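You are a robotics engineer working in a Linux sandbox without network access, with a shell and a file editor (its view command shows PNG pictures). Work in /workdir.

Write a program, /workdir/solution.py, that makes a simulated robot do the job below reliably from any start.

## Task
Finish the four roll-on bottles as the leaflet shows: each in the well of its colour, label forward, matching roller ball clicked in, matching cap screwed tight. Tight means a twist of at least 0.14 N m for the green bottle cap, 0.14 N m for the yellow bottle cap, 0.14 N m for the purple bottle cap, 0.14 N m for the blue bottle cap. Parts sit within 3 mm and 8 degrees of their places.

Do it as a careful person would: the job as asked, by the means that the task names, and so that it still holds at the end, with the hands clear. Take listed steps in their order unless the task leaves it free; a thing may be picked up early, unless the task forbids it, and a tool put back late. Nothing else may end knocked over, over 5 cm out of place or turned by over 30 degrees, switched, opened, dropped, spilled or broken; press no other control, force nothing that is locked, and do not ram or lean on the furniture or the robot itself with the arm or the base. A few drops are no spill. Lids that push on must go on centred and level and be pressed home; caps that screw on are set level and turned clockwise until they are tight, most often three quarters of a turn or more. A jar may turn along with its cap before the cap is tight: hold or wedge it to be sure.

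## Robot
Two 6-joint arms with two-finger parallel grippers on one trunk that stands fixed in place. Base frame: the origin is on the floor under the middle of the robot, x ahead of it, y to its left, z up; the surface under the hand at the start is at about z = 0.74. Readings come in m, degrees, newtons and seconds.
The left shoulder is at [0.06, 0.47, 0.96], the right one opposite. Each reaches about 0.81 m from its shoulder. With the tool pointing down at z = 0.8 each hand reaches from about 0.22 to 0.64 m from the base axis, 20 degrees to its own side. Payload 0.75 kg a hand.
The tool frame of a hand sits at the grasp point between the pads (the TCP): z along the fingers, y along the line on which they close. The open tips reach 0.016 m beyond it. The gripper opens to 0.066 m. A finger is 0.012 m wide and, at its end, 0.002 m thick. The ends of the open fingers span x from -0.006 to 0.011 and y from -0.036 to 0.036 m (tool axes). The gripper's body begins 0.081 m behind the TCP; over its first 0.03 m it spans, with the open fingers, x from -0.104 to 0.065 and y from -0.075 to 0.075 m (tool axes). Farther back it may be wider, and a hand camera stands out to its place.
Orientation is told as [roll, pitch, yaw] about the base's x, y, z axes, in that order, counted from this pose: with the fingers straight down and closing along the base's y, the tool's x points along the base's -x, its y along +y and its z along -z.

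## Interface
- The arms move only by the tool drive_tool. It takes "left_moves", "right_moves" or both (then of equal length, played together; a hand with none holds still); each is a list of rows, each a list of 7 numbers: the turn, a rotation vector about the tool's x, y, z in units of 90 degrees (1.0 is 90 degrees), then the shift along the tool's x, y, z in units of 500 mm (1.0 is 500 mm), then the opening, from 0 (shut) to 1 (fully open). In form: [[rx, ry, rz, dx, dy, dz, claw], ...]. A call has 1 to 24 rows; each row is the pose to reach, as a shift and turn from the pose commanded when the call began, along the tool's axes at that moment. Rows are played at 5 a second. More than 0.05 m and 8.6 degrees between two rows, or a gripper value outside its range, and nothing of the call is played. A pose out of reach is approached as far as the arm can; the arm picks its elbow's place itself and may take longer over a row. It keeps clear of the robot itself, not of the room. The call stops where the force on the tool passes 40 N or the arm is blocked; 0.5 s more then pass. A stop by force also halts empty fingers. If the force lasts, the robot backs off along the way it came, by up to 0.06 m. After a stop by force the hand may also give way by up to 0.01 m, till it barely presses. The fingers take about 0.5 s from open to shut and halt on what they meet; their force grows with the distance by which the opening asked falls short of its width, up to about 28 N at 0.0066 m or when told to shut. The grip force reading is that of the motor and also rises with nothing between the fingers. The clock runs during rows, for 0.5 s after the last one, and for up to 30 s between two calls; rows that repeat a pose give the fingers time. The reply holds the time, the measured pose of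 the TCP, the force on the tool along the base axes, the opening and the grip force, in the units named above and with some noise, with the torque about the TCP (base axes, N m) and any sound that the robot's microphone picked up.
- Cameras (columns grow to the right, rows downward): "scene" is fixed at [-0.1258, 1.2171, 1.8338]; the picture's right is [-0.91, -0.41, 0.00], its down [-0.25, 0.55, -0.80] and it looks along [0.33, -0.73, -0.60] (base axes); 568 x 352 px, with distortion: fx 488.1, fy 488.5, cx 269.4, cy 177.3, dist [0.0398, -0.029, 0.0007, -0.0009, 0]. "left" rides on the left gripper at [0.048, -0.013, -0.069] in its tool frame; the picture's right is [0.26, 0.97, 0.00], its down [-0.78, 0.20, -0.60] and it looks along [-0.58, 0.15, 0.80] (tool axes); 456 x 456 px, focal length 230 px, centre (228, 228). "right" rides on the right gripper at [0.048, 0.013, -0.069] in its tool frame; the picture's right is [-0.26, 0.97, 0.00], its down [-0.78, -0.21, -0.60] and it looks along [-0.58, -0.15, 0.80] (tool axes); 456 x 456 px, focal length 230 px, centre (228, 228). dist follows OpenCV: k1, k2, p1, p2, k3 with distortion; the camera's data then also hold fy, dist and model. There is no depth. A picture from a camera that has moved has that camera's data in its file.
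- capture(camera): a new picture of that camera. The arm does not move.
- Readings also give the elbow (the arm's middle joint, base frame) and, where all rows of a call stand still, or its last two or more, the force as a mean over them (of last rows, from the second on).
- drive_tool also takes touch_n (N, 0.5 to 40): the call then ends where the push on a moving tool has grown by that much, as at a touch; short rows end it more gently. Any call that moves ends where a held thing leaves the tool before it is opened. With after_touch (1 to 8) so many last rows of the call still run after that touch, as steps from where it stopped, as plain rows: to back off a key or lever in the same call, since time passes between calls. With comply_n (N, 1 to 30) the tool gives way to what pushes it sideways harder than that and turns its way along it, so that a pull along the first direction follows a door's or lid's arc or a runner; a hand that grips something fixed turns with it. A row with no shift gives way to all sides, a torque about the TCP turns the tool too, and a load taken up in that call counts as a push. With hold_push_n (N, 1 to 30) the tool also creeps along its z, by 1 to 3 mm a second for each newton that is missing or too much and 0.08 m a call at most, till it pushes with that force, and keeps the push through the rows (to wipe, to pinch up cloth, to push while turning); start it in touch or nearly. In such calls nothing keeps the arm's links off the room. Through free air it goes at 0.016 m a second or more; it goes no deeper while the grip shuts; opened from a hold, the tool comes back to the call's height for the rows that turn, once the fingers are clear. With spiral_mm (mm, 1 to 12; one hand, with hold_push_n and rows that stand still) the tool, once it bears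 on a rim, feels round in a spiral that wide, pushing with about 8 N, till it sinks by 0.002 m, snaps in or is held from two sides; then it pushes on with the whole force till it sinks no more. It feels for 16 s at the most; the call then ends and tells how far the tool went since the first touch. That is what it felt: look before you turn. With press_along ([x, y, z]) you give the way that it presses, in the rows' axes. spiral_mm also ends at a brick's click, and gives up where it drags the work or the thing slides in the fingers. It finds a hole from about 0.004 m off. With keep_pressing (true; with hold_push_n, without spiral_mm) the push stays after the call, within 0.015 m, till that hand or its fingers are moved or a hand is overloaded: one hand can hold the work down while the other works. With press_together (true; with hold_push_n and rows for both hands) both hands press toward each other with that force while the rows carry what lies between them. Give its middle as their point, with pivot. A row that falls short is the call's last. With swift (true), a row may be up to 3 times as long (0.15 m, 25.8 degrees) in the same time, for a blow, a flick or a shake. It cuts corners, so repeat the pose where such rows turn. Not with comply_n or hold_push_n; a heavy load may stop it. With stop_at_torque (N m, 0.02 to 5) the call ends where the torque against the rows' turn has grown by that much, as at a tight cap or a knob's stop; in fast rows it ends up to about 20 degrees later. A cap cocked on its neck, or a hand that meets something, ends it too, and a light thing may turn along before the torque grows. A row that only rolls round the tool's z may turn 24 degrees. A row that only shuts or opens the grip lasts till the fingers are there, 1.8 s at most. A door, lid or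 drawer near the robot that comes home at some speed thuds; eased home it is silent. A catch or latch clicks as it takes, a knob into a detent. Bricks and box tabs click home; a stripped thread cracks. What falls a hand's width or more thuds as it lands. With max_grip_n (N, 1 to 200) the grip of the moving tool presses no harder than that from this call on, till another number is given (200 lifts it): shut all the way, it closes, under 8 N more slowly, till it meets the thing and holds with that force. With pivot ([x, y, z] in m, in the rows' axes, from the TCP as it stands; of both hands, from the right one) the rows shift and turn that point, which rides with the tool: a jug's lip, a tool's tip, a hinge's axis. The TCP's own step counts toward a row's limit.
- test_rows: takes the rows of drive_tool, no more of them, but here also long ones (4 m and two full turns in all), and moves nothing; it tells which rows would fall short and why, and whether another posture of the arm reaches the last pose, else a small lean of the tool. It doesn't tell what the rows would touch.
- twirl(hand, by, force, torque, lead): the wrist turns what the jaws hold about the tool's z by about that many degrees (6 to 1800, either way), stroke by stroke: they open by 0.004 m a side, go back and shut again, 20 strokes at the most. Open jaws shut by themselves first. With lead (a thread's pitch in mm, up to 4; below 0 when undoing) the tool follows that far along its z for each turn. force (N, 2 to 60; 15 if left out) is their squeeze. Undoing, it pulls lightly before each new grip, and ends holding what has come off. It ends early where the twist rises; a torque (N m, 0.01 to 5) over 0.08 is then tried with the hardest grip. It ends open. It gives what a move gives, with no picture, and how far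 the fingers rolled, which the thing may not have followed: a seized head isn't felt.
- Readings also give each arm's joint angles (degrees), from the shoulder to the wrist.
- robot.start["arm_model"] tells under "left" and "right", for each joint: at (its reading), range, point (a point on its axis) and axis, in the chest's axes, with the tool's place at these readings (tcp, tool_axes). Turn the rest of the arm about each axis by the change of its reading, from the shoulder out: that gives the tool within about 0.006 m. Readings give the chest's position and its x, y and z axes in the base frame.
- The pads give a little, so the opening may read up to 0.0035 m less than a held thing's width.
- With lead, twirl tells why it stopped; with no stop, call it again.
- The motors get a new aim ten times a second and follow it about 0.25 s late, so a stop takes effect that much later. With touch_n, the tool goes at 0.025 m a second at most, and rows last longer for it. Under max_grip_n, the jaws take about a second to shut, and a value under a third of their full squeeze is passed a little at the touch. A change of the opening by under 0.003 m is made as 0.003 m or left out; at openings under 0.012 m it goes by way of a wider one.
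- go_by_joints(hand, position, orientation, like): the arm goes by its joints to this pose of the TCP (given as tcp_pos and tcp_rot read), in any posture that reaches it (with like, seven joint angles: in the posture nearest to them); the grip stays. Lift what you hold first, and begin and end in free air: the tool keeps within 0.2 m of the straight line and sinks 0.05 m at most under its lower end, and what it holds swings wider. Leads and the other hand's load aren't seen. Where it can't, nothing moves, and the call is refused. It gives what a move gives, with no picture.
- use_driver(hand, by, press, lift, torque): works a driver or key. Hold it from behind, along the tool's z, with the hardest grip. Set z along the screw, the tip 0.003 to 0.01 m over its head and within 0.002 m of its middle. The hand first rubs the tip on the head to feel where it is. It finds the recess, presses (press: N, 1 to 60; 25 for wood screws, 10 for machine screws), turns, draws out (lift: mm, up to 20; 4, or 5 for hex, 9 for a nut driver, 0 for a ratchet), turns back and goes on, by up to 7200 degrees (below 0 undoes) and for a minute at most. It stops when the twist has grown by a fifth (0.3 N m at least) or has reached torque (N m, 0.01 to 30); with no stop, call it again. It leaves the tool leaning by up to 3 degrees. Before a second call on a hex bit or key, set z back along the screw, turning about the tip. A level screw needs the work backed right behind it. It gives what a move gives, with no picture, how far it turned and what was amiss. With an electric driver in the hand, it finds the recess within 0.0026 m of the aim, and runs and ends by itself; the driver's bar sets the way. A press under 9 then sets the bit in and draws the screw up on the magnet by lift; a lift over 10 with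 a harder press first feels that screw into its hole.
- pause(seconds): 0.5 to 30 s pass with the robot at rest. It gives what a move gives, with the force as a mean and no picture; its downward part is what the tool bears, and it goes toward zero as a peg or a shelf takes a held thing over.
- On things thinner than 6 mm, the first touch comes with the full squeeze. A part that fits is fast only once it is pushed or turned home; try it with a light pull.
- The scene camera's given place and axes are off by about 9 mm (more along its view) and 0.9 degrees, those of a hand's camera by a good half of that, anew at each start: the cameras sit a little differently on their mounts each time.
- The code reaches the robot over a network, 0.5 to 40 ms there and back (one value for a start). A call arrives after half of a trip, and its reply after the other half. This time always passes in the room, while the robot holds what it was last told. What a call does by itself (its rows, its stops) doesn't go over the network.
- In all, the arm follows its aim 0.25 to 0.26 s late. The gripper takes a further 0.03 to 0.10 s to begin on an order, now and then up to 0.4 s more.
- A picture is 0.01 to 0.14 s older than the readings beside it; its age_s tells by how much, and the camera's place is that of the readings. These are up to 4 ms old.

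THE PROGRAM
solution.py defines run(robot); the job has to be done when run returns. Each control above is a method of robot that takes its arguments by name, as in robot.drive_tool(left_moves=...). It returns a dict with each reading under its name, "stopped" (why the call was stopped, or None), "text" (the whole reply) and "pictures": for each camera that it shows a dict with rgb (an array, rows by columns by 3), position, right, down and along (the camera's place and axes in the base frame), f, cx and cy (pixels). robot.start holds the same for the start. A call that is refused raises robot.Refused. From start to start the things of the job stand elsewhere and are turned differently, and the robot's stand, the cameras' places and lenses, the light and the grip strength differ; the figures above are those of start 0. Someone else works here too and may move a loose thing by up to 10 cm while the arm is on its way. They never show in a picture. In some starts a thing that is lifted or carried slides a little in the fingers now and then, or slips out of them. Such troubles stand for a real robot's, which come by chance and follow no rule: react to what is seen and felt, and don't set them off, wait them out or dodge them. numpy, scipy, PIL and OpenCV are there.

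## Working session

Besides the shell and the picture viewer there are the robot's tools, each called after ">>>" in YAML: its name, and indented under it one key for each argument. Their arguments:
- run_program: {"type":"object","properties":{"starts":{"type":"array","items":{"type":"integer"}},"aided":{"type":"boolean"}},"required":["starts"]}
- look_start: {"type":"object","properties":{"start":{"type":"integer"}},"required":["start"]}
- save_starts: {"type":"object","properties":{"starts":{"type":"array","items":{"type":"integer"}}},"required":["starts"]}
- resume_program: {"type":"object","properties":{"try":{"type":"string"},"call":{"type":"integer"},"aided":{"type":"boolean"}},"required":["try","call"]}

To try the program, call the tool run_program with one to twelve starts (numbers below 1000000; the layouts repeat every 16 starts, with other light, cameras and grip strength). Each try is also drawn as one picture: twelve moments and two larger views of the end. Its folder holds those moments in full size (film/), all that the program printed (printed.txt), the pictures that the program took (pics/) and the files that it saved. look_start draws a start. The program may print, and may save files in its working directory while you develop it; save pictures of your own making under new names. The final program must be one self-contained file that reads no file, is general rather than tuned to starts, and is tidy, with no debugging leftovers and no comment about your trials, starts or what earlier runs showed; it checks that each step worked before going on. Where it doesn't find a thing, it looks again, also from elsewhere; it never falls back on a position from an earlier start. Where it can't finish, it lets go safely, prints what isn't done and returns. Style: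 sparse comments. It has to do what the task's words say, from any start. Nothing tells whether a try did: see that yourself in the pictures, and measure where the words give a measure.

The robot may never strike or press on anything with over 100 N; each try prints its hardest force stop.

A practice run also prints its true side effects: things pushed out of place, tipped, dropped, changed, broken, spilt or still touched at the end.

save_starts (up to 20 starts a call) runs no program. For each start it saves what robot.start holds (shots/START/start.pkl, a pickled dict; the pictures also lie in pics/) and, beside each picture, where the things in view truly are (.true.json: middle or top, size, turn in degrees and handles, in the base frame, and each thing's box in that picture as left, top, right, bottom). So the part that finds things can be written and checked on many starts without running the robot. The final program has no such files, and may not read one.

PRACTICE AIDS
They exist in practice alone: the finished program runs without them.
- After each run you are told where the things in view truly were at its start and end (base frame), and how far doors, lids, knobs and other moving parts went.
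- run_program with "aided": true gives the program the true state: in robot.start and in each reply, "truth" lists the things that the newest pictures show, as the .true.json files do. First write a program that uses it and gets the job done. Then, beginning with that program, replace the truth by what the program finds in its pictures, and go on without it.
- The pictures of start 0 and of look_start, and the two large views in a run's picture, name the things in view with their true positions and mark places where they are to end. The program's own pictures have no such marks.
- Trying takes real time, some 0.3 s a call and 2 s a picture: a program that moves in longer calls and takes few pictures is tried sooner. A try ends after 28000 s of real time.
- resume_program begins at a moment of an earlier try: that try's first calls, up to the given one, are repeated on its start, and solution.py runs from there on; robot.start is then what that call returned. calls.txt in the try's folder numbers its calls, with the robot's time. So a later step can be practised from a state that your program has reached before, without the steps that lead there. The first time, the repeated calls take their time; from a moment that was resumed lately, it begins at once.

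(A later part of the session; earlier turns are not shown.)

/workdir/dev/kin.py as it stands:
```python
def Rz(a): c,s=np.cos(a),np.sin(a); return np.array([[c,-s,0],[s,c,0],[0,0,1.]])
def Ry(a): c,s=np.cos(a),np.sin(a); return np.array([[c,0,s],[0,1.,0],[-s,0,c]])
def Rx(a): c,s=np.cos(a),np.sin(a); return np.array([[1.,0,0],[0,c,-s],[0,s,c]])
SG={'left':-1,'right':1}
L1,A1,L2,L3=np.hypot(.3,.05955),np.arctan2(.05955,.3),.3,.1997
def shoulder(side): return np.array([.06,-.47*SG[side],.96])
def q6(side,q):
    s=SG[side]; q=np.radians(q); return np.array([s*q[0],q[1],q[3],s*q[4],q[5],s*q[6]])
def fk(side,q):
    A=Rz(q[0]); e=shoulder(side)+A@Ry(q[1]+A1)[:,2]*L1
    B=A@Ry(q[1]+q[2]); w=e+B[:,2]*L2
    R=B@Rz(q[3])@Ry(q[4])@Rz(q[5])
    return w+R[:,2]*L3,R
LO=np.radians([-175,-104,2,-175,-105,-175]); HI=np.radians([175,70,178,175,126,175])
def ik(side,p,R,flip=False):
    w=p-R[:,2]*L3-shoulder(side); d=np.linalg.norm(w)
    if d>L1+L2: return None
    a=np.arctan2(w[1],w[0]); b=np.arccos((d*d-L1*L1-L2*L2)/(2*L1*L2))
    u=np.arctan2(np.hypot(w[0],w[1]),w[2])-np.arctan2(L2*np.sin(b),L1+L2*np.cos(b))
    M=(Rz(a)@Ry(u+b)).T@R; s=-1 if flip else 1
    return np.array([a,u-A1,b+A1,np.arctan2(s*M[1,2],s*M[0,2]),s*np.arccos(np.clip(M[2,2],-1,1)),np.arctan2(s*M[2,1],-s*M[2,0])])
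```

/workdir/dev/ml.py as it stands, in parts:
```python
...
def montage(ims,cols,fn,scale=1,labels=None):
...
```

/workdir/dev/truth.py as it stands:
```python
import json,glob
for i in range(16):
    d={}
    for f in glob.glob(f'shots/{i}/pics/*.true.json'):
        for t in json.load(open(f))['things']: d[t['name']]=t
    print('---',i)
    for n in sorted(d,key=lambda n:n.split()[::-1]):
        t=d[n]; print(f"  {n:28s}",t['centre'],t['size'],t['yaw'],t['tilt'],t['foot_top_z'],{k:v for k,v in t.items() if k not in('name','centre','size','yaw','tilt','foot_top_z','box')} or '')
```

```bash
cd /workdir; cat dev/vis0.py; cat dev/ml.py
```

```text
COLOURS=('green','yellow','purple','blue')
WOOD=np.array([.32,-.46])
def ramp(x,a,b): return np.clip((x-a)/(b-a),0,1)
def pose(R=None,p=(0,0,0)):
    T=np.eye(4); T[:3,3]=p
    if R is not None: T[:3,:3]=R
    return T
def inv(T): return pose(T[:3,:3].T,-T[:3,:3].T@T[:3,3])
def apply(T,X): return X@T[:3,:3].T+T[:3,3]
def turn(w): return cv2.Rodrigues(np.asarray(w,float))[0]
def twist(x): return pose(turn(x[3:6]),x[:3])
def untwist(T): return np.r_[T[:3,3],Rot.from_matrix(T[:3,:3]).as_rotvec()]
class View:
    def __init__(s,pic):
        s.rgb=np.asarray(pic['rgb'],np.float32); s.f=pic['f']; s.c=np.array([pic['cx'],pic['cy']])-.5
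        s.told=pose(Rot.from_matrix(np.column_stack([pic['right'],pic['down'],pic['along']])).as_matrix(),pic['position'])
        im=cv2.GaussianBlur(s.rgb,(0,0),.7); lg=np.log(im+4)
        u,v=lg[...,0]-lg[...,1],lg[...,2]-lg[...,1]; s.val=im.max(2)
        ref=WOOD.copy()
        m=(abs(u-ref[0]-.03)<.15)&(abs(v-ref[1])<.25)&(s.val>60)
        if m.mean()>.05: ref=np.array([np.median(u[m]),np.median(v[m])])
        s.ref=ref; cast=np.clip(ref-WOOD,-.1,.1)*.7
        s.u,s.v=u-cast[0],v-cast[1]; s.maps={}
    def score(s,name):
        if name not in s.maps:
            u,v=s.u,s.v; lit=ramp(s.val,14,30)
            if name=='green': m=np.minimum(ramp(u,.12,-.12),ramp(v-u*.3,-.15,-.35))*lit
            elif name=='blue': m=np.minimum(ramp(u,.04,-.16),ramp(v,-.3,-.1))*ramp(s.val,25,45)
            elif name=='purple': m=np.minimum(ramp(u,.02,.14),ramp(v-.6*np.maximum(u-.42,0),-.12,.16))*ramp(s.val,25,45)
            elif name=='yellow': m=np.minimum(ramp(v+.9*(u-.28),-.62,-.92),np.minimum(ramp(u,.56,.44),ramp(u,-.02,.10)))*ramp(s.val,35,60)
            elif name=='amber': m=np.minimum(ramp(v,-.7,-1.0),ramp(u,.42,.54))*lit
            elif name=='dark': m=-np.log(s.val+10)*.8
            s.maps[name]=m.astype(np.float32)
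        return s.maps[name]
    def project(s,Y): return Y[...,:2]/np.maximum(Y[...,2:],1e-3)*s.f+s.c
    def ray(s,uv):
        d=np.concatenate([(np.asarray(uv)-s.c)/s.f,np.ones(np.shape(uv)[:-1]+(1,))],-1)
        return d/np.linalg.norm(d,axis=-1,keepdims=True)
def sample(img,uv):
    uv=uv.astype(np.float32)
    return cv2.remap(img,uv[...,0],uv[...,1],cv2.INTER_LINEAR,borderMode=cv2.BORDER_REPLICATE)
def hull(view,X):
    uv=view.project(X); k=cv2.convexHull(uv.astype(np.float32),returnPoints=False)[:,0]
    uv=uv[k]; e=np.roll(uv,-1,0)-uv; l=np.linalg.norm(e,axis=1)+1e-9
    return k,uv,np.column_stack([e[:,1],-e[:,0]])/l[:,None],l
def inside(h,uv,margin=0.):
    return ((uv@h[2].T-(h[1]*h[2]).sum(1))<margin).all(1)
def outline(view,shapes,covers=(),step=2.,corner=1.2):
    """Samples on the border of a union of convex shapes: two vertex numbers, a weight and the outward normal"""
    first=np.cumsum([0]+[len(X) for X in shapes])
    hs=[(hull(view,X),X,i) for X,i in zip(shapes,first) if X[:,2].min()>.01]
    cs=[hull(view,X) for X in covers if X[:,2].min()>.002]
    out=[np.zeros((0,5))]
    for h,X,i in hs:
        v,uv,n,l=h; cum=np.r_[0,np.cumsum(l)]
        if len(v)<3 or not 8<cum[-1]<4000: continue
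        t=np.arange(step/2,cum[-1],step); k=np.searchsorted(cum,t)-1; a=t-cum[k]
        sharp=(n*np.roll(n,1,0)).sum(1)<.8
        ok=~((sharp[k]&(a<corner))|(np.roll(sharp,-1)[k]&(l[k]-a<corner)))
        a=a/l[k]; v0,v1=v[k],np.roll(v,-1)[k]; q=uv[k]*(1-a[:,None])+np.roll(uv,-1,0)[k]*a[:,None]
        a=a*X[v0,2]/(a*X[v0,2]+(1-a)*X[v1,2])
        ok&=((q>3)&(q<np.array(view.rgb.shape[1::-1])-4)).all(1)
        for o,_,_ in hs:
            if o is not h and len(o[0])>2: ok&=~inside(o,q+n[k]*.6,.3)
        for o in cs: ok&=~inside(o,q,2.5)
        out.append(np.column_stack([v0+i,v1+i,a,n[k]])[ok])
    out=np.vstack(out)
    return out[:,0].astype(int),out[:,1].astype(int),out[:,2:3],out[:,3:]
def spots(view,shapes,o):
    V=np.vstack(shapes); return view.project(V[o[0]]*(1-o[2])+V[o[1]]*o[2])
def find_edges(view,name,uv,n,reach):
    """offset along n at which the colour ends, and how clear that edge is"""
    m=int(reach*2); t=np.arange(-m-6,m+7)*.5
    pts=uv[:,None]+t[None,:,None]*n[:,None]
    c=np.cumsum(sample(view.score(name),pts),1); i=np.arange(6,2*m+7)
    fall=((c[:,i-1]-c[:,i-5])-(c[:,i+4]-c[:,i]))/4
    k=np.argmax(fall*(1-.35*(t[i]/max(reach,1))**2),1); r=np.arange(len(uv))
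    w=fall[r,k]; t0=t[i][k]
    f=np.arange(-12,13)*.25
    for _ in range(2):
        prof=sample(view.rgb,uv[:,None]+(t0[:,None]+f)[...,None]*n[:,None])
        d=prof[:,2:6].mean(1)-prof[:,-6:-2].mean(1); size=np.linalg.norm(d,axis=1)
        a=np.einsum('ntc,nc->nt',prof,d); g=np.maximum(a[:,:-2]-a[:,2:],0)[:,3:-3]**2
        t0=t0+(g*f[4:-4]).sum(1)/(g.sum(1)+1e-9)
    return t0,ramp(w,.2,.5)*ramp(size,6,25)
def fit(build,x0,sigma,reaches=(8,5,3,2,2),mean=None,step=2.):
    """Gauss-Newton fit of projected outlines to colour edges. build(x) lists (view, colour, shapes, covers)."""
    x=np.array(x0,float); sigma=np.asarray(sigma,float); mean=x.copy() if mean is None else mean
    for reach in reaches:
        parts=build(x); use=[]
        for k,(view,name,shapes,covers) in enumerate(parts):
            o=outline(view,shapes,covers,step) if len(shapes) else [()]
            if len(o[0]):
                uv=spots(view,shapes,o); use.append((k,o,uv,*find_edges(view,name,uv,o[3],reach)))
        if not use: return x,dict(seen=0,good=0.,rms=9.,cov=np.diag(sigma**2),n=0)
        def moved(parts): return np.concatenate([((spots(parts[k][0],parts[k][2],o)-uv)*o[3]).sum(1) for k,o,uv,_,_ in use])
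        d=np.concatenate([u[3] for u in use]); w0=np.concatenate([u[4] for u in use])
        J=np.column_stack([moved(build(x+e*1e-5))/1e-5 for e in np.eye(len(x))])
        dx=np.zeros(len(x)); scale=max(.5,reach*.3)
        for _ in range(6):
            w=w0/(1+((d-J@dx)/scale)**2)**(2 if reach<=3 else 1)/(.7*scale*2)**2*step/2
            H=J.T@(J*w[:,None])+np.diag(sigma**-2)
            dx=np.linalg.solve(H,J.T@(w*d)+(mean-x)/sigma**2)
        x=x+dx
    e=d-J@dx; good=w0*(abs(e)<1.)
    return x,dict(seen=good.sum()*step,good=good.mean(),rms=np.sqrt((good*e*e).sum()/(good.sum()+1e-9)),cov=np.linalg.inv(H),n=len(e),J=J,w=w,e=e)
def ring(r,z,n=32):
    a=np.arange(n)*2*np.pi/n; return np.column_stack([r*np.cos(a),r*np.sin(a),np.full(n,z)])
def lathe(*profile): return np.vstack([ring(r,z) for r,z in profile])
def box(x,y,z): return np.array([[a,b,c] for a in x for b in y for c in z],float)
def draw(view,shapes,col=(255,0,0),im=None,k=3):
    if im is None: im=cv2.resize(view.rgb.astype('u1'),None,fx=k,fy=k,interpolation=cv2.INTER_CUBIC)
    for X in shapes:
        if X[:,2].min()>.002:
            cv2.polylines(im,[np.round(((hull(view,X)[1]+.5)*k-.5)*16).astype(np.int32)],True,col,1,cv2.LINE_AA,4)
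    return im
MOUNT={'left':pose(Rot.from_rotvec([-31.15,-23.98,72.42],degrees=True).as_matrix(),[.0478,-.0127,-.069]),'right':pose(Rot.from_rotvec([-25.7,-33.37,100.8],degrees=True).as_matrix(),[.0478,.0127,-.069])}
BLADE=np.array([[8.09,.3,15.56],[7.9,1.93,15.97],[-1.49,0,14.31],[18.69,24.43,-36.39],[-27.33,7.26,-57.08],[18,5.5,-37.8],[-1.3,1,13.8]])*1e-3
KNUCKLE=np.array([[18,5,-34],[25,5,-41],[25,26,-41],[19,26,-35],[20,6,-62],[20,27,-62],[-27,7,-53],[-27,7,-62],[-27,26,-62],[25,6,-52],[25,27,-52]])*1e-3
def jaw(S,w,sg): return (S+[0,w/2,0])*[1,sg,1]
def finger_covers(M,w): return [apply(inv(M),jaw(S,w,sg)) for S in(BLADE,KNUCKLE) for sg in(-1,1)]
def finger_parts(items,M):
    return [(v,'dark',[apply(inv(M),jaw(BLADE,w,sg))],[apply(inv(M),jaw(KNUCKLE,w,sg))]) for v,w in items for sg in(-1,1)]
def calibrate_mount(items,M):
    g=np.arange(-18,18.1,1.5)*1e-3; G=np.stack(np.meshgrid(g,g,g),-1).reshape(-1,3); tot=0
    for v,_,sh,cov in finger_parts(items,M):
        o=outline(v,sh,cov,7); V=np.vstack(sh); X=V[o[0]]*(1-o[2])+V[o[1]]*o[2]
        uv=v.project(X[None]-G[:,None]); m=cv2.GaussianBlur(v.score('dark'),(0,0),1.5)
        tot=tot+np.clip(sample(m,uv-2.5*o[3])-sample(m,uv+2.5*o[3]),-.1,.4).sum(1)
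    x,info=fit(lambda x:finger_parts(items,M@twist(x)),np.r_[G[np.argmax(tot)],0,0,0],[.005]*3+[.005]*3,(6,4,3,2,2),np.zeros(6),3.)
    return M@twist(x),info
import pickle, numpy as np, cv2, sys
def montage(ims,cols,fn,scale=1,labels=None):
    out=[]
    for k,im in enumerate(ims):
        im=np.ascontiguousarray(im)
        if scale!=1: im=cv2.resize(im,None,fx=scale,fy=scale,interpolation=cv2.INTER_CUBIC)
        else: im=im.copy()
        cv2.putText(im,str(labels[k] if labels else k),(3,14),0,0.45,(255,255,0),1)
        out.append(im)
    h=max(i.shape[0] for i in out); w=max(i.shape[1] for i in out)
    out=[np.pad(i,((0,h-i.shape[0]),(0,w-i.shape[1]),(0,0))) for i in out]
    while len(out)%cols: out.append(np.zeros_like(out[0]))
    cv2.imwrite(fn,np.vstack([np.hstack(out[r:r+cols]) for r in range(0,len(out),cols)])[...,::-1])
if __name__=='__main__':
    L=pickle.load(open(sys.argv[1]+'/log.pkl','rb'))
    ims=[list(l['cap']['pictures'].values())[0]['rgb'][::-1,::-1] for l in L]
    montage(ims,5,'v/a.png',0.85,[f"{i} {l['tag']}" for i,l in enumerate(L)])
```

```bash
cd /workdir; cat dev/t8.py; cat dev/t9.py; cat dev/e2.py; python3 dev/truth.py | head -150
```

```text
exec(open('dev/base0.py').read()); exec(open('dev/kin.py').read()); exec(open('dev/vis0.py').read())
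import sys; sys.path.insert(0,'dev')
from ml import montage
np.set_printoptions(precision=2,suppress=True,linewidth=200)
# shape: pitch, patch half width, y0, y1, z, wrap half, z0, z1, corner radius
S0=np.array([56,15.3,-35,-16.6,32.2,15.1,3,52,1.5])*1e-3; SS=np.array([.5,1,1,1,.3,.5,3,3,1])*1e-3
def scene(v,Tcw,obj,S,cov):
    out=[]; B=[]
    for k in range(4):
        T=Tcw@pose(Rz(obj[k+1][2]),[*obj[k+1][:2],.74]); h,r=S[5],S[8]
        B.append((T,apply(T,box([-h,h],[-h,h],[0,.057])),apply(T,ring(.009,.074,8))))
    T=Tcw@pose(Rz(obj[0][2]),[*obj[0][:2],.74]); rack=apply(T,box([-.118,.118],[-.038,.038],[0,.032])); rd=np.linalg.norm(T[:3,3])
    for k,c in enumerate(COLOURS):
        x=(k-1.5)*S[0]
        out.append((v,c,[apply(T,box([x-S[1],x+S[1]],S[2:4],[S[4]]))],cov+[np.vstack(b[1:]) for b in B if np.linalg.norm(b[0][:3,3])<rd+.03]))
        Tb=B[k][0]; eye=inv(Tb)[:3,3]; h,r=S[5],S[8]; sh=[]
        for j in range(4):
            Q=Rz(j*np.pi/2)
            if (Q.T@eye)[0]>h+.01: sh.append(apply(Tb,np.array([[a,b,z] for a,b in((h-r,-h),(h,-h+r),(h,h-r),(h-r,h)) for z in S[6:8]])@Q.T))
        d=np.linalg.norm(Tb[:3,3])
        out.append((v,c,sh,cov+[np.vstack(b[1:]) for b in B if np.linalg.norm(b[0][:3,3])<d-1e-3]+([rack] if rd<d+.03 else [])))
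    return out
def coarse(v,Tcw,obj,cov):
    tot=0; g=np.radians(np.arange(-8,8.1,.5)); G=np.stack(np.meshgrid(g,g,np.radians([-4,-2,0,2,4])),-1).reshape(-1,3); Rs=Rot.from_rotvec(G).as_matrix()
    for _,c,sh,cv in scene(v,Tcw,obj,S0,cov):
        if not sh: continue
        o=outline(v,sh,cv,6)
        if not len(o[0]): continue
        V=np.vstack(sh); X=V[o[0]]*(1-o[2])+V[o[1]]*o[2]; uv=v.project(np.einsum('gij,nj->gni',Rs,X)); m=cv2.GaussianBlur(v.score(c),(0,0),2)
        tot=tot+(sample(m,uv-2.5*o[3])-sample(m,uv+2.5*o[3])).sum(1)
    return np.r_[0,0,0,G[np.argmax(tot)]]
D=[]; S=S0.copy(); OBJ={}; MT={}
for st in(0,2,9):
    L=pickle.load(open(f'runs/005_start{st}/log.pkl','rb')); T={}
    for l in L: T.update({t['name']:t for t in l['cap']['truth']})
    OBJ[st]=np.array([[*T[n]['centre'][:2],np.radians(T[n]['yaw'])] for n in ['bottle rack']+[c+' roll-on bottle' for c in COLOURS]])
    for s in SG:
        Ls=[l for l in L if l['side']==s]; V=[View(l['cap']['pictures'][s]) for l in Ls]
        nom=[untwist(inv(MOUNT[s])@inv(pose(rpy2R(l['r'][s+'_tcp_rot']),l['r'][s+'_tcp_pos']))@v.told) for l,v in zip(Ls,V)]
        nom=MOUNT[s]@twist(np.median(nom,0))
        M,info=calibrate_mount([(v,.066) for v in V[::6]],MOUNT[s]); MT[st,s]=M; print(st,s,untwist(inv(MOUNT[s])@M)*1e3,info['good'])
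        for l,v in zip(Ls,V):
            tool=v.told@inv(nom); Tcw=inv(tool@M); cov=finger_covers(M,.066)
            D.append(dict(st=st,s=s,v=v,tool=tool,Tcw=Tcw,cov=cov,x=coarse(v,Tcw,OBJ[st],cov),l=l))
O0={k:v.copy() for k,v in OBJ.items()}; sig=np.r_[[.015]*3,[.08]*3]; sts=list(OBJ)
for rep in range(4):
    n=9+15*3; pw=np.r_[SS,np.tile([.0003,.0003,.005],15)]**-2.; H=np.diag(pw); g=np.r_[S0-S,np.concatenate([(O0[k]-OBJ[k]).ravel() for k in sts])]*pw
    for d in D:
        v=d['v']; ob=OBJ[d['st']]
        d['x'],d['info']=fit(lambda x:scene(v,twist(x)@d['Tcw'],ob,S,d['cov']),d['x'],sig,(8,6,4,3,2) if rep==0 else (3,2),np.zeros(6))
        if d['info']['good']<.45 or d['info']['seen']<200: continue
        y,i2=fit(lambda x:scene(v,twist(x[:6])@d['Tcw'],x[15:].reshape(5,3),x[6:15],d['cov']),np.r_[d['x'],S,ob.ravel()],np.r_[sig,[1e-7]*24],(3,),np.r_[np.zeros(6),S,ob.ravel()])
        J,w,e=i2['J'],i2['w'],i2['e']; A=J[:,:6]; B=J[:,6:]; Haa=A.T@(A*w[:,None])+np.diag(sig**-2); Hab=A.T@(B*w[:,None])
        ix=np.r_[0:9,9+15*sts.index(d['st'])+np.arange(15)]
        H[np.ix_(ix,ix)]+=B.T@(B*w[:,None])-Hab.T@np.linalg.solve(Haa,Hab); g[ix]+=B.T@(w*e)
    dx=np.linalg.solve(H,g); S=S+dx[:9]
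    for i,k in enumerate(sts): OBJ[k]=OBJ[k]+dx[9+15*i:24+15*i].reshape(5,3)
    print(S*1e3,np.mean([d['info']['good'] for d in D]),np.mean([d['info']['rms'] for d in D]))
print([(OBJ[k]-O0[k])*[1e3,1e3,57] for k in sts][0])
out=[dict(st=d['st'],s=d['s'],tool=d['tool'],cam=inv(twist(d['x'])@d['Tcw']),M=MT[d['st'],d['s']],cov=d['info']['cov'],good=d['info']['good'],seen=d['info']['seen'],tag=d['l']['tag'],cp=d['l']['cp'],cR=d['l']['cR'],r={k:v for k,v in d['l']['r'].items() if k not in('truth','pictures')}) for d in D]
pickle.dump(out,open('dev/cams.pkl','wb'))
ims=[]
for d in D[3::32]:
    P=scene(d['v'],twist(d['x'])@d['Tcw'],OBJ[d['st']],S,d['cov']); im=draw(d['v'],sum([p[2] for p in P],[]),k=1.4); draw(d['v'],d['cov'],(0,255,255),im,k=1.4); ims.append(im)
montage(ims,3,'v/a.png')
exec(open('dev/base0.py').read()); exec(open('dev/kin.py').read()); exec(open('dev/vis0.py').read())
np.set_printoptions(precision=2,suppress=True,linewidth=220,sign=' ',floatmode='fixed')
D=pickle.load(open('dev/cams.pkl','rb'))
for d in D:
    if (d['st'],d['s']) not in((0,'left'),(9,'right')) or d['good']<.7: continue
    T=d['cam']@inv(d['M']); s=d['s']; q=ik(s,d['tool'][:3,3],d['tool'][:3,:3]); q2=ik(s,T[:3,3],T[:3,:3])
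    print(d['st'],d['tag'],np.degrees(q).round().astype(int),(T[:3,3]-d['tool'][:3,3])*1e3,np.degrees(untwist(inv(d['tool'])@T)[3:]),np.degrees(q2-q),'%.1f'%(1e3*np.sqrt(np.trace(d['cov'][:3,:3]))))
def cam_of(side,p,R):
    sg=SG[side]; return p+R@np.array([.048,.013*sg,-.069]), R@np.array([[-.26*sg,.97,0],[-.78,-.2*sg,-.6],[-.58,-.15*sg,.8]]).T
def run(robot):
    rng=np.random.default_rng(int(robot.start['left_tcp_pos'][0]*1e4))
    A={s:Arm(robot,s) for s in SG}
    T={t['name']:t for t in robot.start['truth']}
    rk=T['bottle rack']; c=np.array(rk['centre']); u=np.array([np.cos(np.radians(rk['yaw'])),np.sin(np.radians(rk['yaw'])),0])
    park=lambda s:(np.array([.25,-.42*SG[s],1.02]),rpy2R([0,0,0]))
    steps=[]
    for s in SG: A[s].jump(*park(s))
    for s in SG:
        a=A[s]; poses=[]
        while len(poses)<26:
            p=np.array([rng.uniform(.25,.6),-SG[s]*rng.uniform(-.1,.33),rng.uniform(.86,.98)])
            az=np.arctan2(*(p-shoulder(s))[1::-1]); 
            R=Rz(az+rng.uniform(-1.3,1.3))@Ry(-np.radians(rng.choice([0,0,-20,15,30,45,60])))@R0
            if rng.random()<.4: R=R@Rz(rng.uniform(-1.5,1.5))
            q=ik(s,p,R)
            if q is None or (q<LO+.1).any() or (q>HI-.1).any() or q[2]<.45 or q[4]<.35 or abs(q[3])>1.9: continue
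            cp,cR=cam_of(s,p,R)
            X=(np.array([c+u*k for k in(-.08,0,.08)])-cp)@cR
            if (X[:,2]<.05).any() or (np.abs(X[:,0]/X[:,2])>.9).any() or (X[:,1]/X[:,2]>.0).any() or (X[:,1]/X[:,2]<-.85).any(): continue
            if (p+R@[-.104,0,-.1])[0]>.62: continue
            poses.append((p,R,q))
        cur=ik(s,a.cp,a.cR)
        while poses:
            k=int(np.argmin([np.abs(q-cur).max() for _,_,q in poses])); p,R,q=poses.pop(k)
            n=int(np.abs(q-cur).max()/np.radians(25))+1
            for i in range(1,n+1):
                pp,RR=fk(s,cur+(q-cur)*i/n); a.move(pp,RR,hold=2 if i==n else 0)
            cur=q; a.look('rack')
            if not poses or len(poses)==13:
                for k,d in enumerate(list(range(1,13))+list(range(10,-14,-2))):
                    qc=q+np.radians(.12*d); a.move(*fk(s,qc)); steps.append((s,qc,dict(a.r)))
                    if k in(11,17,23): a.look('step')
        q=ik(s,*park(s)); n=6
        for i in range(1,n+1):
            pp,RR=fk(s,cur+(q-cur)*i/n); pp[2]=max(pp[2],.95); a.move(pp,RR)
    savelog(); pickle.dump(steps,open('steps.pkl','wb'))
--- 0
  blue roll-on bottle          [0.558, 0.153, 0.777] [0.03, 0.03, 0.074] -100.0 0 [0.74, 0.814] 
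  green roll-on bottle         [0.382, 0.087, 0.777] [0.03, 0.03, 0.074] -26.0 0 [0.74, 0.814] 
  purple roll-on bottle        [0.322, 0.28, 0.777] [0.03, 0.03, 0.074] 37.0 0 [0.74, 0.814] 
  yellow roll-on bottle        [0.431, -0.139, 0.777] [0.03, 0.03, 0.074] 155.0 0 [0.74, 0.814] 
  blue bottle cap              [0.563, -0.267, 0.752] [0.025, 0.025, 0.033] 157.0 90 [0.74, 0.765] 
  green bottle cap             [0.509, -0.134, 0.752] [0.025, 0.025, 0.033] 77.0 90 [0.74, 0.765] 
  purple bottle cap            [0.331, -0.264, 0.752] [0.025, 0.025, 0.033] -41.0 90 [0.74, 0.765] 
  yellow bottle cap            [0.308, 0.012, 0.752] [0.025, 0.025, 0.033] 50.0 90 [0.74, 0.765] 
  warmer chimney               [0.34, -0.37, 0.767] [0.058, 0.058, 0.055] -90.0 0 [0.74, 0.795] 
  brass collar                 [0.435, -0.335, 0.747] [0.058, 0.058, 0.015] -90.0 0 [0.74, 0.755] 
  roller holder                [0.575, 0.01, 0.746] [0.172, 0.032, 0.012] -90.0 0 [0.74, 0.752] 
  blue roller ball insert      [0.497, 0.268, 0.748] [0.018, 0.018, 0.023] -138.0 95 [0.737, 0.76] 
  green roller ball insert     [0.571, -0.195, 0.748] [0.018, 0.018, 0.023] -18.0 95 [0.737, 0.76] 
  purple roller ball insert    [0.37, 0.171, 0.749] [0.018, 0.018, 0.023] -48.0 95 [0.739, 0.758] 
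  yellow roller ball insert    [0.309, -0.077, 0.749] [0.018, 0.018, 0.023] -117.0 95 [0.739, 0.758] 
  bottle rack                  [0.466, 0.049, 0.756] [0.236, 0.076, 0.032] -91.0 0 [0.74, 0.772] 
--- 1
  blue roll-on bottle          [0.333, 0.198, 0.777] [0.03, 0.03, 0.074] 49.0 0 [0.74, 0.814] 
  green roll-on bottle         [0.34, -0.043, 0.777] [0.03, 0.03, 0.074] -12.0 0 [0.74, 0.814] 
  purple roll-on bottle        [0.439, 0.229, 0.777] [0.03, 0.03, 0.074] 44.0 0 [0.74, 0.814] 
  yellow roll-on bottle        [0.675, 0.22, 0.777] [0.03, 0.03, 0.074] -41.0 0 [0.74, 0.814] 
  blue bottle cap              [0.316, 0.04, 0.752] [0.025, 0.025, 0.033] 19.0 90 [0.74, 0.765] 
  green bottle cap             [0.352, -0.246, 0.752] [0.025, 0.025, 0.033] -87.0 90 [0.74, 0.765] 
  purple bottle cap            [0.298, -0.302, 0.752] [0.025, 0.025, 0.033] 123.0 90 [0.74, 0.765] 
  yellow bottle cap            [0.545, -0.249, 0.752] [0.025, 0.025, 0.033] -145.0 90 [0.74, 0.765] 
  warmer chimney               [0.34, -0.42, 0.767] [0.058, 0.058, 0.055] -90.0 0 [0.74, 0.795] 
  brass collar                 [0.435, -0.385, 0.747] [0.058, 0.058, 0.015] -90.0 0 [0.74, 0.755] 
  melting cup                  [0.54, -0.415, 0.762] [0.057, 0.057, 0.044] -90.0 0 [0.74, 0.784] 
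  blue roller ball insert      [0.529, 0.103, 0.748] [0.018, 0.018, 0.023] 83.0 95 [0.737, 0.76] 
  green roller ball insert     [0.394, 0.175, 0.748] [0.018, 0.018, 0.023] 129.0 95 [0.737, 0.76] 
  purple roller ball insert    [0.457, -0.228, 0.749] [0.018, 0.018, 0.023] 107.0 95 [0.739, 0.758] 
  yellow roller ball insert    [0.545, 0.189, 0.749] [0.018, 0.018, 0.023] -134.0 95 [0.739, 0.758] 
  bottle rack                  [0.455, -0.058, 0.756] [0.236, 0.076, 0.032] -90.0 0 [0.74, 0.772] 
--- 2
  blue roll-on bottle          [0.352, 0.148, 0.777] [0.03, 0.03, 0.074] 52.0 0 [0.74, 0.814] 
  green roll-on bottle         [0.572, 0.252, 0.777] [0.03, 0.03, 0.074] -157.0 0 [0.74, 0.814] 
  purple roll-on bottle        [0.52, 0.131, 0.777] [0.03, 0.03, 0.074] 160.0 0 [0.74, 0.814] 
  yellow roll-on bottle        [0.41, 0.317, 0.777] [0.03, 0.03, 0.074] 21.0 0 [0.74, 0.814] 
  blue bottle cap              [0.503, -0.083, 0.752] [0.025, 0.025, 0.033] 109.0 90 [0.74, 0.765] 
  green bottle cap             [0.486, -0.209, 0.752] [0.025, 0.025, 0.033] -117.0 90 [0.74, 0.765] 
  purple bottle cap            [0.38, -0.087, 0.752] [0.025, 0.025, 0.033] -92.0 90 [0.74, 0.765] 
  yellow bottle cap            [0.376, -0.212, 0.752] [0.025, 0.025, 0.033] -11.0 90 [0.74, 0.765] 
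  warmer chimney               [0.34, -0.32, 0.767] [0.058, 0.058, 0.055] -90.0 0 [0.74, 0.795] 
  brass collar                 [0.435, -0.285, 0.747] [0.058, 0.058, 0.015] -90.0 0 [0.74, 0.755] 
  blue roller ball insert      [0.348, 0.011, 0.748] [0.018, 0.018, 0.023] 147.0 95 [0.737, 0.76] 
  green roller ball insert     [0.525, 0.34, 0.748] [0.018, 0.018, 0.023] -128.0 95 [0.737, 0.76] 
  purple roller ball insert    [0.282, -0.061, 0.749] [0.018, 0.018, 0.023] 97.0 95 [0.739, 0.758] 
  yellow roller ball insert    [0.301, 0.107, 0.749] [0.018, 0.018, 0.023] -29.0 95 [0.739, 0.758] 
  tea light                    [0.33, -0.41, 0.748] [0.038, 0.038, 0.016] -90.0 0 [0.74, 0.756] 
  bottle rack                  [0.438, 0.088, 0.756] [0.236, 0.076, 0.032] -89.0 0 [0.74, 0.772] 
--- 3
  blue roll-on bottle          [0.379, 0.303, 0.777] [0.03, 0.03, 0.074] -135.0 0 [0.74, 0.814] 
  green roll-on bottle         [0.494, -0.034, 0.777] [0.03, 0.03, 0.074] 98.0 0 [0.74, 0.814] 
  purple roll-on bottle        [0.336, 0.14, 0.777] [0.03, 0.03, 0.074] -28.0 0 [0.74, 0.814] 
  yellow roll-on bottle        [0.437, 0.214, 0.777] [0.03, 0.03, 0.074] 127.0 0 [0.74, 0.814] 
  blue bottle cap              [0.419, 0.122, 0.752] [0.025, 0.025, 0.033] -163.0 90 [0.74, 0.765] 
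  green bottle cap             [0.351, -0.129, 0.752] [0.025, 0.025, 0.033] 159.0 90 [0.74, 0.765] 
  purple bottle cap            [0.477, -0.195, 0.752] [0.025, 0.025, 0.033] 70.0 90 [0.74, 0.765] 
  yellow bottle cap            [0.62, -0.213, 0.752] [0.025, 0.025, 0.033] -34.0 90 [0.74, 0.765] 
  warmer chimney               [0.39, -0.32, 0.767] [0.058, 0.058, 0.055] -90.0 0 [0.74, 0.795] 
  brass collar                 [0.485, -0.285, 0.747] [0.058, 0.058, 0.015] -90.0 0 [0.74, 0.755] 
  blue roller ball insert      [0.421, -0.072, 0.748] [0.018, 0.018, 0.023] 118.0 95 [0.737, 0.76] 
  green roller ball insert     [0.594, -0.076, 0.748] [0.018, 0.018, 0.023] 32.0 95 [0.737, 0.76] 
  purple roller ball insert    [0.512, -0.081, 0.749] [0.018, 0.018, 0.023] 5.0 95 [0.739, 0.758] 
  yellow roller ball insert    [0.536, 0.331, 0.749] [0.018, 0.018, 0.023] 8.0 95 [0.739, 0.758] 
  tea light                    [0.38, -0.41, 0.748] [0.038, 0.038, 0.016] -90.0 0 [0.74, 0.756] 
  bottle rack                  [0.537, 0.163, 0.756] [0.236, 0.076, 0.032] -89.0 0 [0.74, 0.772] 
--- 4
  blue roll-on bottle          [0.442, 0.306, 0.777] [0.03, 0.03, 0.074] -58.0 0 [0.74, 0.814] 
  green roll-on bottle         [0.543, 0.237, 0.777] [0.03, 0.03, 0.074] -94.0 0 [0.74, 0.814] 
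  purple roll-on bottle        [0.426, 0.211, 0.777] [0.03, 0.03, 0.074] -79.0 0 [0.74, 0.814] 
  yellow roll-on bottle        [0.524, 0.148, 0.777] [0.03, 0.03, 0.074] 178.0 0 [0.74, 0.814] 
  blue bottle cap              [0.582, -0.133, 0.752] [0.025, 0.025, 0.033] -180.0 90 [0.74, 0.765] 
  green bottle cap             [0.503, -0.119, 0.752] [0.025, 0.025, 0.033] 161.0 90 [0.74, 0.765] 
  purple bottle cap            [0.342, -0.155, 0.752] [0.025, 0.025, 0.033] -100.0 90 [0.74, 0.765] 
  yellow bottle cap            [0.309, 0.197, 0.752] [0.025, 0.025, 0.033] -56.0 90 [0.74, 0.765] 
  warmer chimney               [0.34, -0.32, 0.767] [0.058, 0.058, 0.055] -90.0 0 [0.74, 0.795] 
  brass collar                 [0.435, -0.285, 0.747] [0.058, 0.058, 0.015] -90.0 0 [0.74, 0.755] 
  melting cup                  [0.54, -0.315, 0.762] [0.057, 0.057, 0.044] -90.0 0 [0.74, 0.784] 
  blue roller ball insert      [0.349, 0.044, 0.748] [0.018, 0.018, 0.023] -103.0 95 [0.737, 0.76] 
  green roller ball insert     [0.358, 0.253, 0.748] [0.018, 0.018, 0.023] 155.0 95 [0.737, 0.76] 
  purple roller ball insert    [0.446, -0.188, 0.749] [0.018, 0.018, 0.023] -93.0 95 [0.739, 0.758] 
  yellow roller ball insert    [0.492, -0.164, 0.749] [0.018, 0.018, 0.023] 96.0 95 [0.739, 0.758] 
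  bottle rack                  [0.441, 0.044, 0.756] [0.236, 0.076, 0.032] -89.0 0 [0.74, 0.772] 
--- 5
  blue roll-on bottle          [0.379, 0.209, 0.777] [0.03, 0.03, 0.074] 48.0 0 [0.74, 0.814] 
  green roll-on bottle         [0.459, 0.316, 0.777] [0.03, 0.03, 0.074] 93.0 0 [0.74, 0.814] 
  purple roll-on bottle        [0.595, 0.289, 0.777] [0.03, 0.03, 0.074] -162.0 0 [0.74, 0.814] 
  yellow roll-on bottle        [0.58, -0.056, 0.777] [0.03, 0.03, 0.074] 129.0 0 [0.74, 0.814] 
  blue bottle cap              [0.375, 0.029, 0.752] [0.025, 0.025, 0.033] -176.0 90 [0.74, 0.765] 
  green bottle cap             [0.41, -0.061, 0.752] [0.025, 0.025, 0.033] -71.0 90 [0.74, 0.765] 
  purple bottle cap            [0.572, 0.062, 0.752] [0.025, 0.025, 0.033] -162.0 90 [0.74, 0.765] 
  yellow bottle cap            [0.33, 0.141, 0.752] [0.025, 0.025, 0.033] 10.0 90 [0.74, 0.765] 
  warmer chimney               [0.39, -0.27, 0.767] [0.058, 0.058, 0.055] -90.0 0 [0.74, 0.795] 
  brass collar                 [0.485, -0.235, 0.747] [0.058, 0.058, 0.015] -90.0 0 [0.74, 0.755] 
  roller holder                [0.625, 0.11, 0.746] [0.172, 0.032, 0.012] -90.0 0 [0.74, 0.752] 
  blue roller ball insert      [0.498, 0.378, 0.748] [0.018, 0.018, 0.023] -148.0 95 [0.737, 0.76] 
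  green roller ball insert     [0.324, 0.207, 0.748] [0.018, 0.018, 0.023] 127.0 95 [0.737, 0.76] 
  purple roller ball insert    [0.402, 0.308, 0.749] [0.018, 0.018, 0.023] -22.0 95 [0.739, 0.758] 
  yellow roller ball insert    [0.536, 0.268, 0.749] [0.018, 0.018, 0.023] 158.0 95 [0.739, 0.758] 
  bottle rack                  [0.495, 0.09, 0.756] [0.236, 0.076, 0.032] -88.0 0 [0.74, 0.772] 
--- 6
  warmer base                  [0.5, -0.44, 0.747] [0.086, 0.086, 0.014] -90.0 0 [0.74, 0.754] 
  blue roll-on bottle          [0.392, 0.201, 0.777] [0.03, 0.03, 0.074] 84.0 0 [0.74, 0.814] 
  green roll-on bottle         [0.528, 0.167, 0.777] [0.03, 0.03, 0.074] -11.0 0 [0.74, 0.814] 
  purple roll-on bottle        [0.407, 0.148, 0.777] [0.03, 0.03, 0.074] 34.0 0 [0.74, 0.814] 
  yellow roll-on bottle        [0.534, 0.221, 0.777] [0.03, 0.03, 0.074] 144.0 0 [0.74, 0.814] 
  blue bottle cap              [0.51, -0.242, 0.752] [0.025, 0.025, 0.033] 172.0 90 [0.74, 0.765] 
  green bottle cap             [0.347, -0.159, 0.752] [0.025, 0.025, 0.033] -136.0 90 [0.74, 0.765] 
  purple bottle cap            [0.41, -0.273, 0.752] [0.025, 0.025, 0.033] 148.0 90 [0.74, 0.765] 
  yellow bottle cap            [0.461, -0.048, 0.752] [0.025, 0.025, 0.033] -131.0 90 [0.74, 0.765] 
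  warmer chimney               [0.39, -0.37, 0.767] [0.058, 0.058, 0.055] -90.0 0 [0.74, 0.795] 
  brass collar                 [0.485, -0.335, 0.747] [0.058, 0.058, 0.015] -90.0 0 [0.74, 0.755] 
  blue roller ball insert      [0.358, -0.255, 0.748] [0.018, 0.018, 0.023] -76.0 95 [0.737, 0.76] 
  green roller ball insert     [0.507, -0.127, 0.748] [0.018, 0.018, 0.023] 51.0 95 [0.737, 0.76] 
  purple roller ball insert    [0.59, -0.151, 0.749] [0.018, 0.018, 0.023] -63.0 95 [0.739, 0.758] 
  yellow roller ball insert    [0.546, -0.075, 0.749] [0.018, 0.018, 0.023] 19.0 95 [0.739, 0.758] 
  bottle rack                  [0.455, 0.042, 0.756] [0.236, 0.076, 0.032] 0.0 0 [0.74, 0.772] 
--- 7
  blue roll-on bottle          [0.559, 0.176, 0.777] [0.03, 0.03, 0.074] 24.0 0 [0.74, 0.814] 
  green roll-on bottle         [0.575, 0.08, 0.777] [0.03, 0.03, 0.074] -107.0 0 [0.74, 0.814] 
  purple roll-on bottle        [0.501, 0.141, 0.777] [0.03, 0.03, 0.074] -31.0 0 [0.74, 0.814] 
  yellow roll-on bottle        [0.344, -0.012, 0.777] [0.03, 0.03, 0.074] -13.0 0 [0.74, 0.814] 
  blue bottle cap              [0.524, -0.042, 0.752] [0.025, 0.025, 0.033] 85.0 90 [0.74, 0.765] 
  green bottle cap             [0.569, -0.248, 0.752] [0.025, 0.025, 0.033] 154.0 90 [0.74, 0.765] 
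  purple bottle cap            [0.463, -0.272, 0.752] [0.025, 0.025, 0.033] 77.0 90 [0.74, 0.765] 
  yellow bottle cap            [0.333, -0.304, 0.752] [0.025, 0.025, 0.033] -26.0 90 [0.74, 0.765] 
  warmer chimney               [0.34, -0.42, 0.767] [0.058, 0.058, 0.055] -90.0 0 [0.74, 0.795] 
  brass collar                 [0.435, -0.385, 0.747] [0.058, 0.058, 0.015] -90.0 0 [0.74, 0.755] 
  melting cup                  [0.54, -0.415, 0.762] [0.057, 0.057, 0.044] -90.0 0 [0.74, 0.784] 
  blue roller ball insert      [0.403, -0.234, 0.748] [0.018, 0.018, 0.023] -152.0 95 [0.737, 0.76] 
  green roller ball insert     [0.526, 0.018, 0.749] [0.018, 0.018, 0.023] -38.0 95 [0.739, 0.758] 
  purple roller ball insert    [0.319, -0.204, 0.749] [0.018, 0.018, 0.023] -76.0 95 [0.739, 0.758] 
  yellow roller ball insert    [0.518, 0.095, 0.749] [0.018, 0.018, 0.023] 179.0 95 [0.739, 0.758] 
  bottle rack                  [0.454, -0.04, 0.756] [0.236, 0.076, 0.032] -90.0 0 [0.74, 0.772] 
--- 8
  blue roll-on bottle          [0.436, 0.049, 0.777] [0.03, 0.03, 0.074] -111.0 0 [0.74, 0.814] 
  green roll-on bottle         [0.585, 0.262, 0.777] [0.03, 0.03, 0.074] 81.0 0 [0.74, 0.814] 
  purple roll-on bottle        [0.34, 0.198, 0.777] [0.03, 0.03, 0.074] 39.0 0 [0.74, 0.814] 
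  yellow roll-on bottle        [0.448, 0.281, 0.777] [0.03, 0.03, 0.074] -87.0 0 [0.74, 0.814] 
  blue bottle cap              [0.364, -0.046, 0.752] [0.025, 0.025, 0.033] -10.0 90 [0.74, 0.765] 
  green bottle cap             [0.594, -0.269, 0.752] [0.025, 0.025, 0.033] -129.0 90 [0.74, 0.765] 
  purple bottle cap            [0.519, -0.212, 0.752] [0.025, 0.025, 0.033] 45.0 90 [0.74, 0.765] 
  yellow bottle cap            [0.451, -0.233, 0.752] [0.025, 0.025, 0.033] -177.0 90 [0.74, 0.765] 
  warmer chimney               [0.39, -0.37, 0.767] [0.058, 0.058, 0.055] -90.0 0 [0.74, 0.795] 
  brass collar                 [0.485, -0.335, 0.747] [0.058, 0.058, 0.015] -90.0 0 [0.74, 0.755] 
  roller holder                [0.625, 0.01, 0.746] [0.172, 0.032, 0.012] -90.0 0 [0.74, 0.752] 
  blue roller ball insert      [0.52, 0.27, 0.748] [0.018, 0.018, 0.023] 123.0 95 [0.737, 0.76] 
  green roller ball insert     [0.359, 0.072, 0.748] [0.018, 0.018, 0.023] 125.0 95 [0.737, 0.76] Traceback (most recent call last):
  File "/workdir/dev/truth.py", line 8, in <module>
    t=d[n]; print(f"  {n:28s}",t['centre'],t['size'],t['yaw'],t['tilt'],t['foot_top_z'],{k:v for k,v in t.items() if k not in('name','centre','size','yaw','tilt','foot_top_z','box')} or '')
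            ~~~~~^^^^^^^^^^^^^^^^^^^^^^^^^^^^^^^^^^^^^^^^^^^^^^^^^^^^^^^^^^^^^^^^^^^^^^^^^^^^^^^^^^^^^^^^^^^^^^^^^^^^^^^^^^^^^^^^^^^^^^^^^^^^^^^^^^^^^^^^^^^^^^^^^^^^^^^^^^^^^^^^^^^^^^^^^^^^
BrokenPipeError: [Errno 32] Broken pipe
```

View /workdir/start0/pics/000_scene.png

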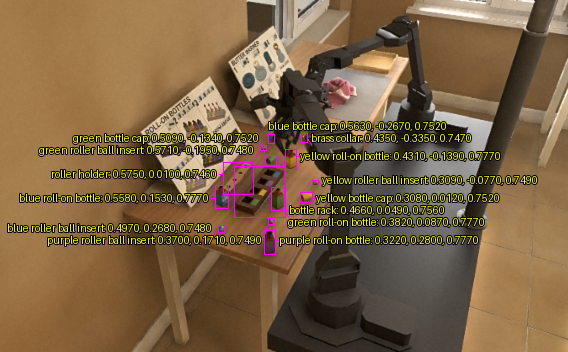

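```bash
cd /workdir; cat > dev/top.py <<'E'
import json,glob,numpy as np,cv2,sys
sys.path.insert(0,'dev')
from ml import montage
col={'green':(0,170,0),'yellow':(220,190,0),'purple':(150,0,200),'blue':(0,90,255)}
ims=[]
for i in range(16):
    d={}
    for f in glob.glob(f'shots/{i}/pics/*.true.json'):
        j=json.load(open(f)); j=j if isinstance(j,list) else j.get('things',j.get('truth'))
        for t in j: d[t['name']]=t
    k=480; im=np.full((260,480,3),235,'u1')
    P=lambda x,y:(int(240-y*k),int(260-(x-.2)*k))
    for sy in(.47,-.47): cv2.circle(im,P(.06,sy),int(.59*k),(200,200,200),1)
    for n,t in d.items():
        c=col.get(n.split()[0],(90,90,90)); x,y=t['centre'][:2]; a=np.radians(t['yaw']); u=np.array([np.cos(a),np.sin(a)]); v=np.array([-u[1],u[0]])
        if 'cap' in n: cv2.circle(im,P(x,y),8,c,-1)
        elif 'insert' in n: cv2.circle(im,P(x,y),4,c,-1)
        else:
            s=t['size']; pts=np.array([P(*(np.array([x,y])+u*s[0]/2*a_+v*s[1]/2*b_)) for a_,b_ in((1,1),(1,-1),(-1,-1),(-1,1))]); cv2.polylines(im,[pts],True,c,2 if 'bottle' in n else 1)
    ims.append(im)
montage(ims,4,'v/a.png')
E
python3 dev/top.py
```

```text
(no output)
```

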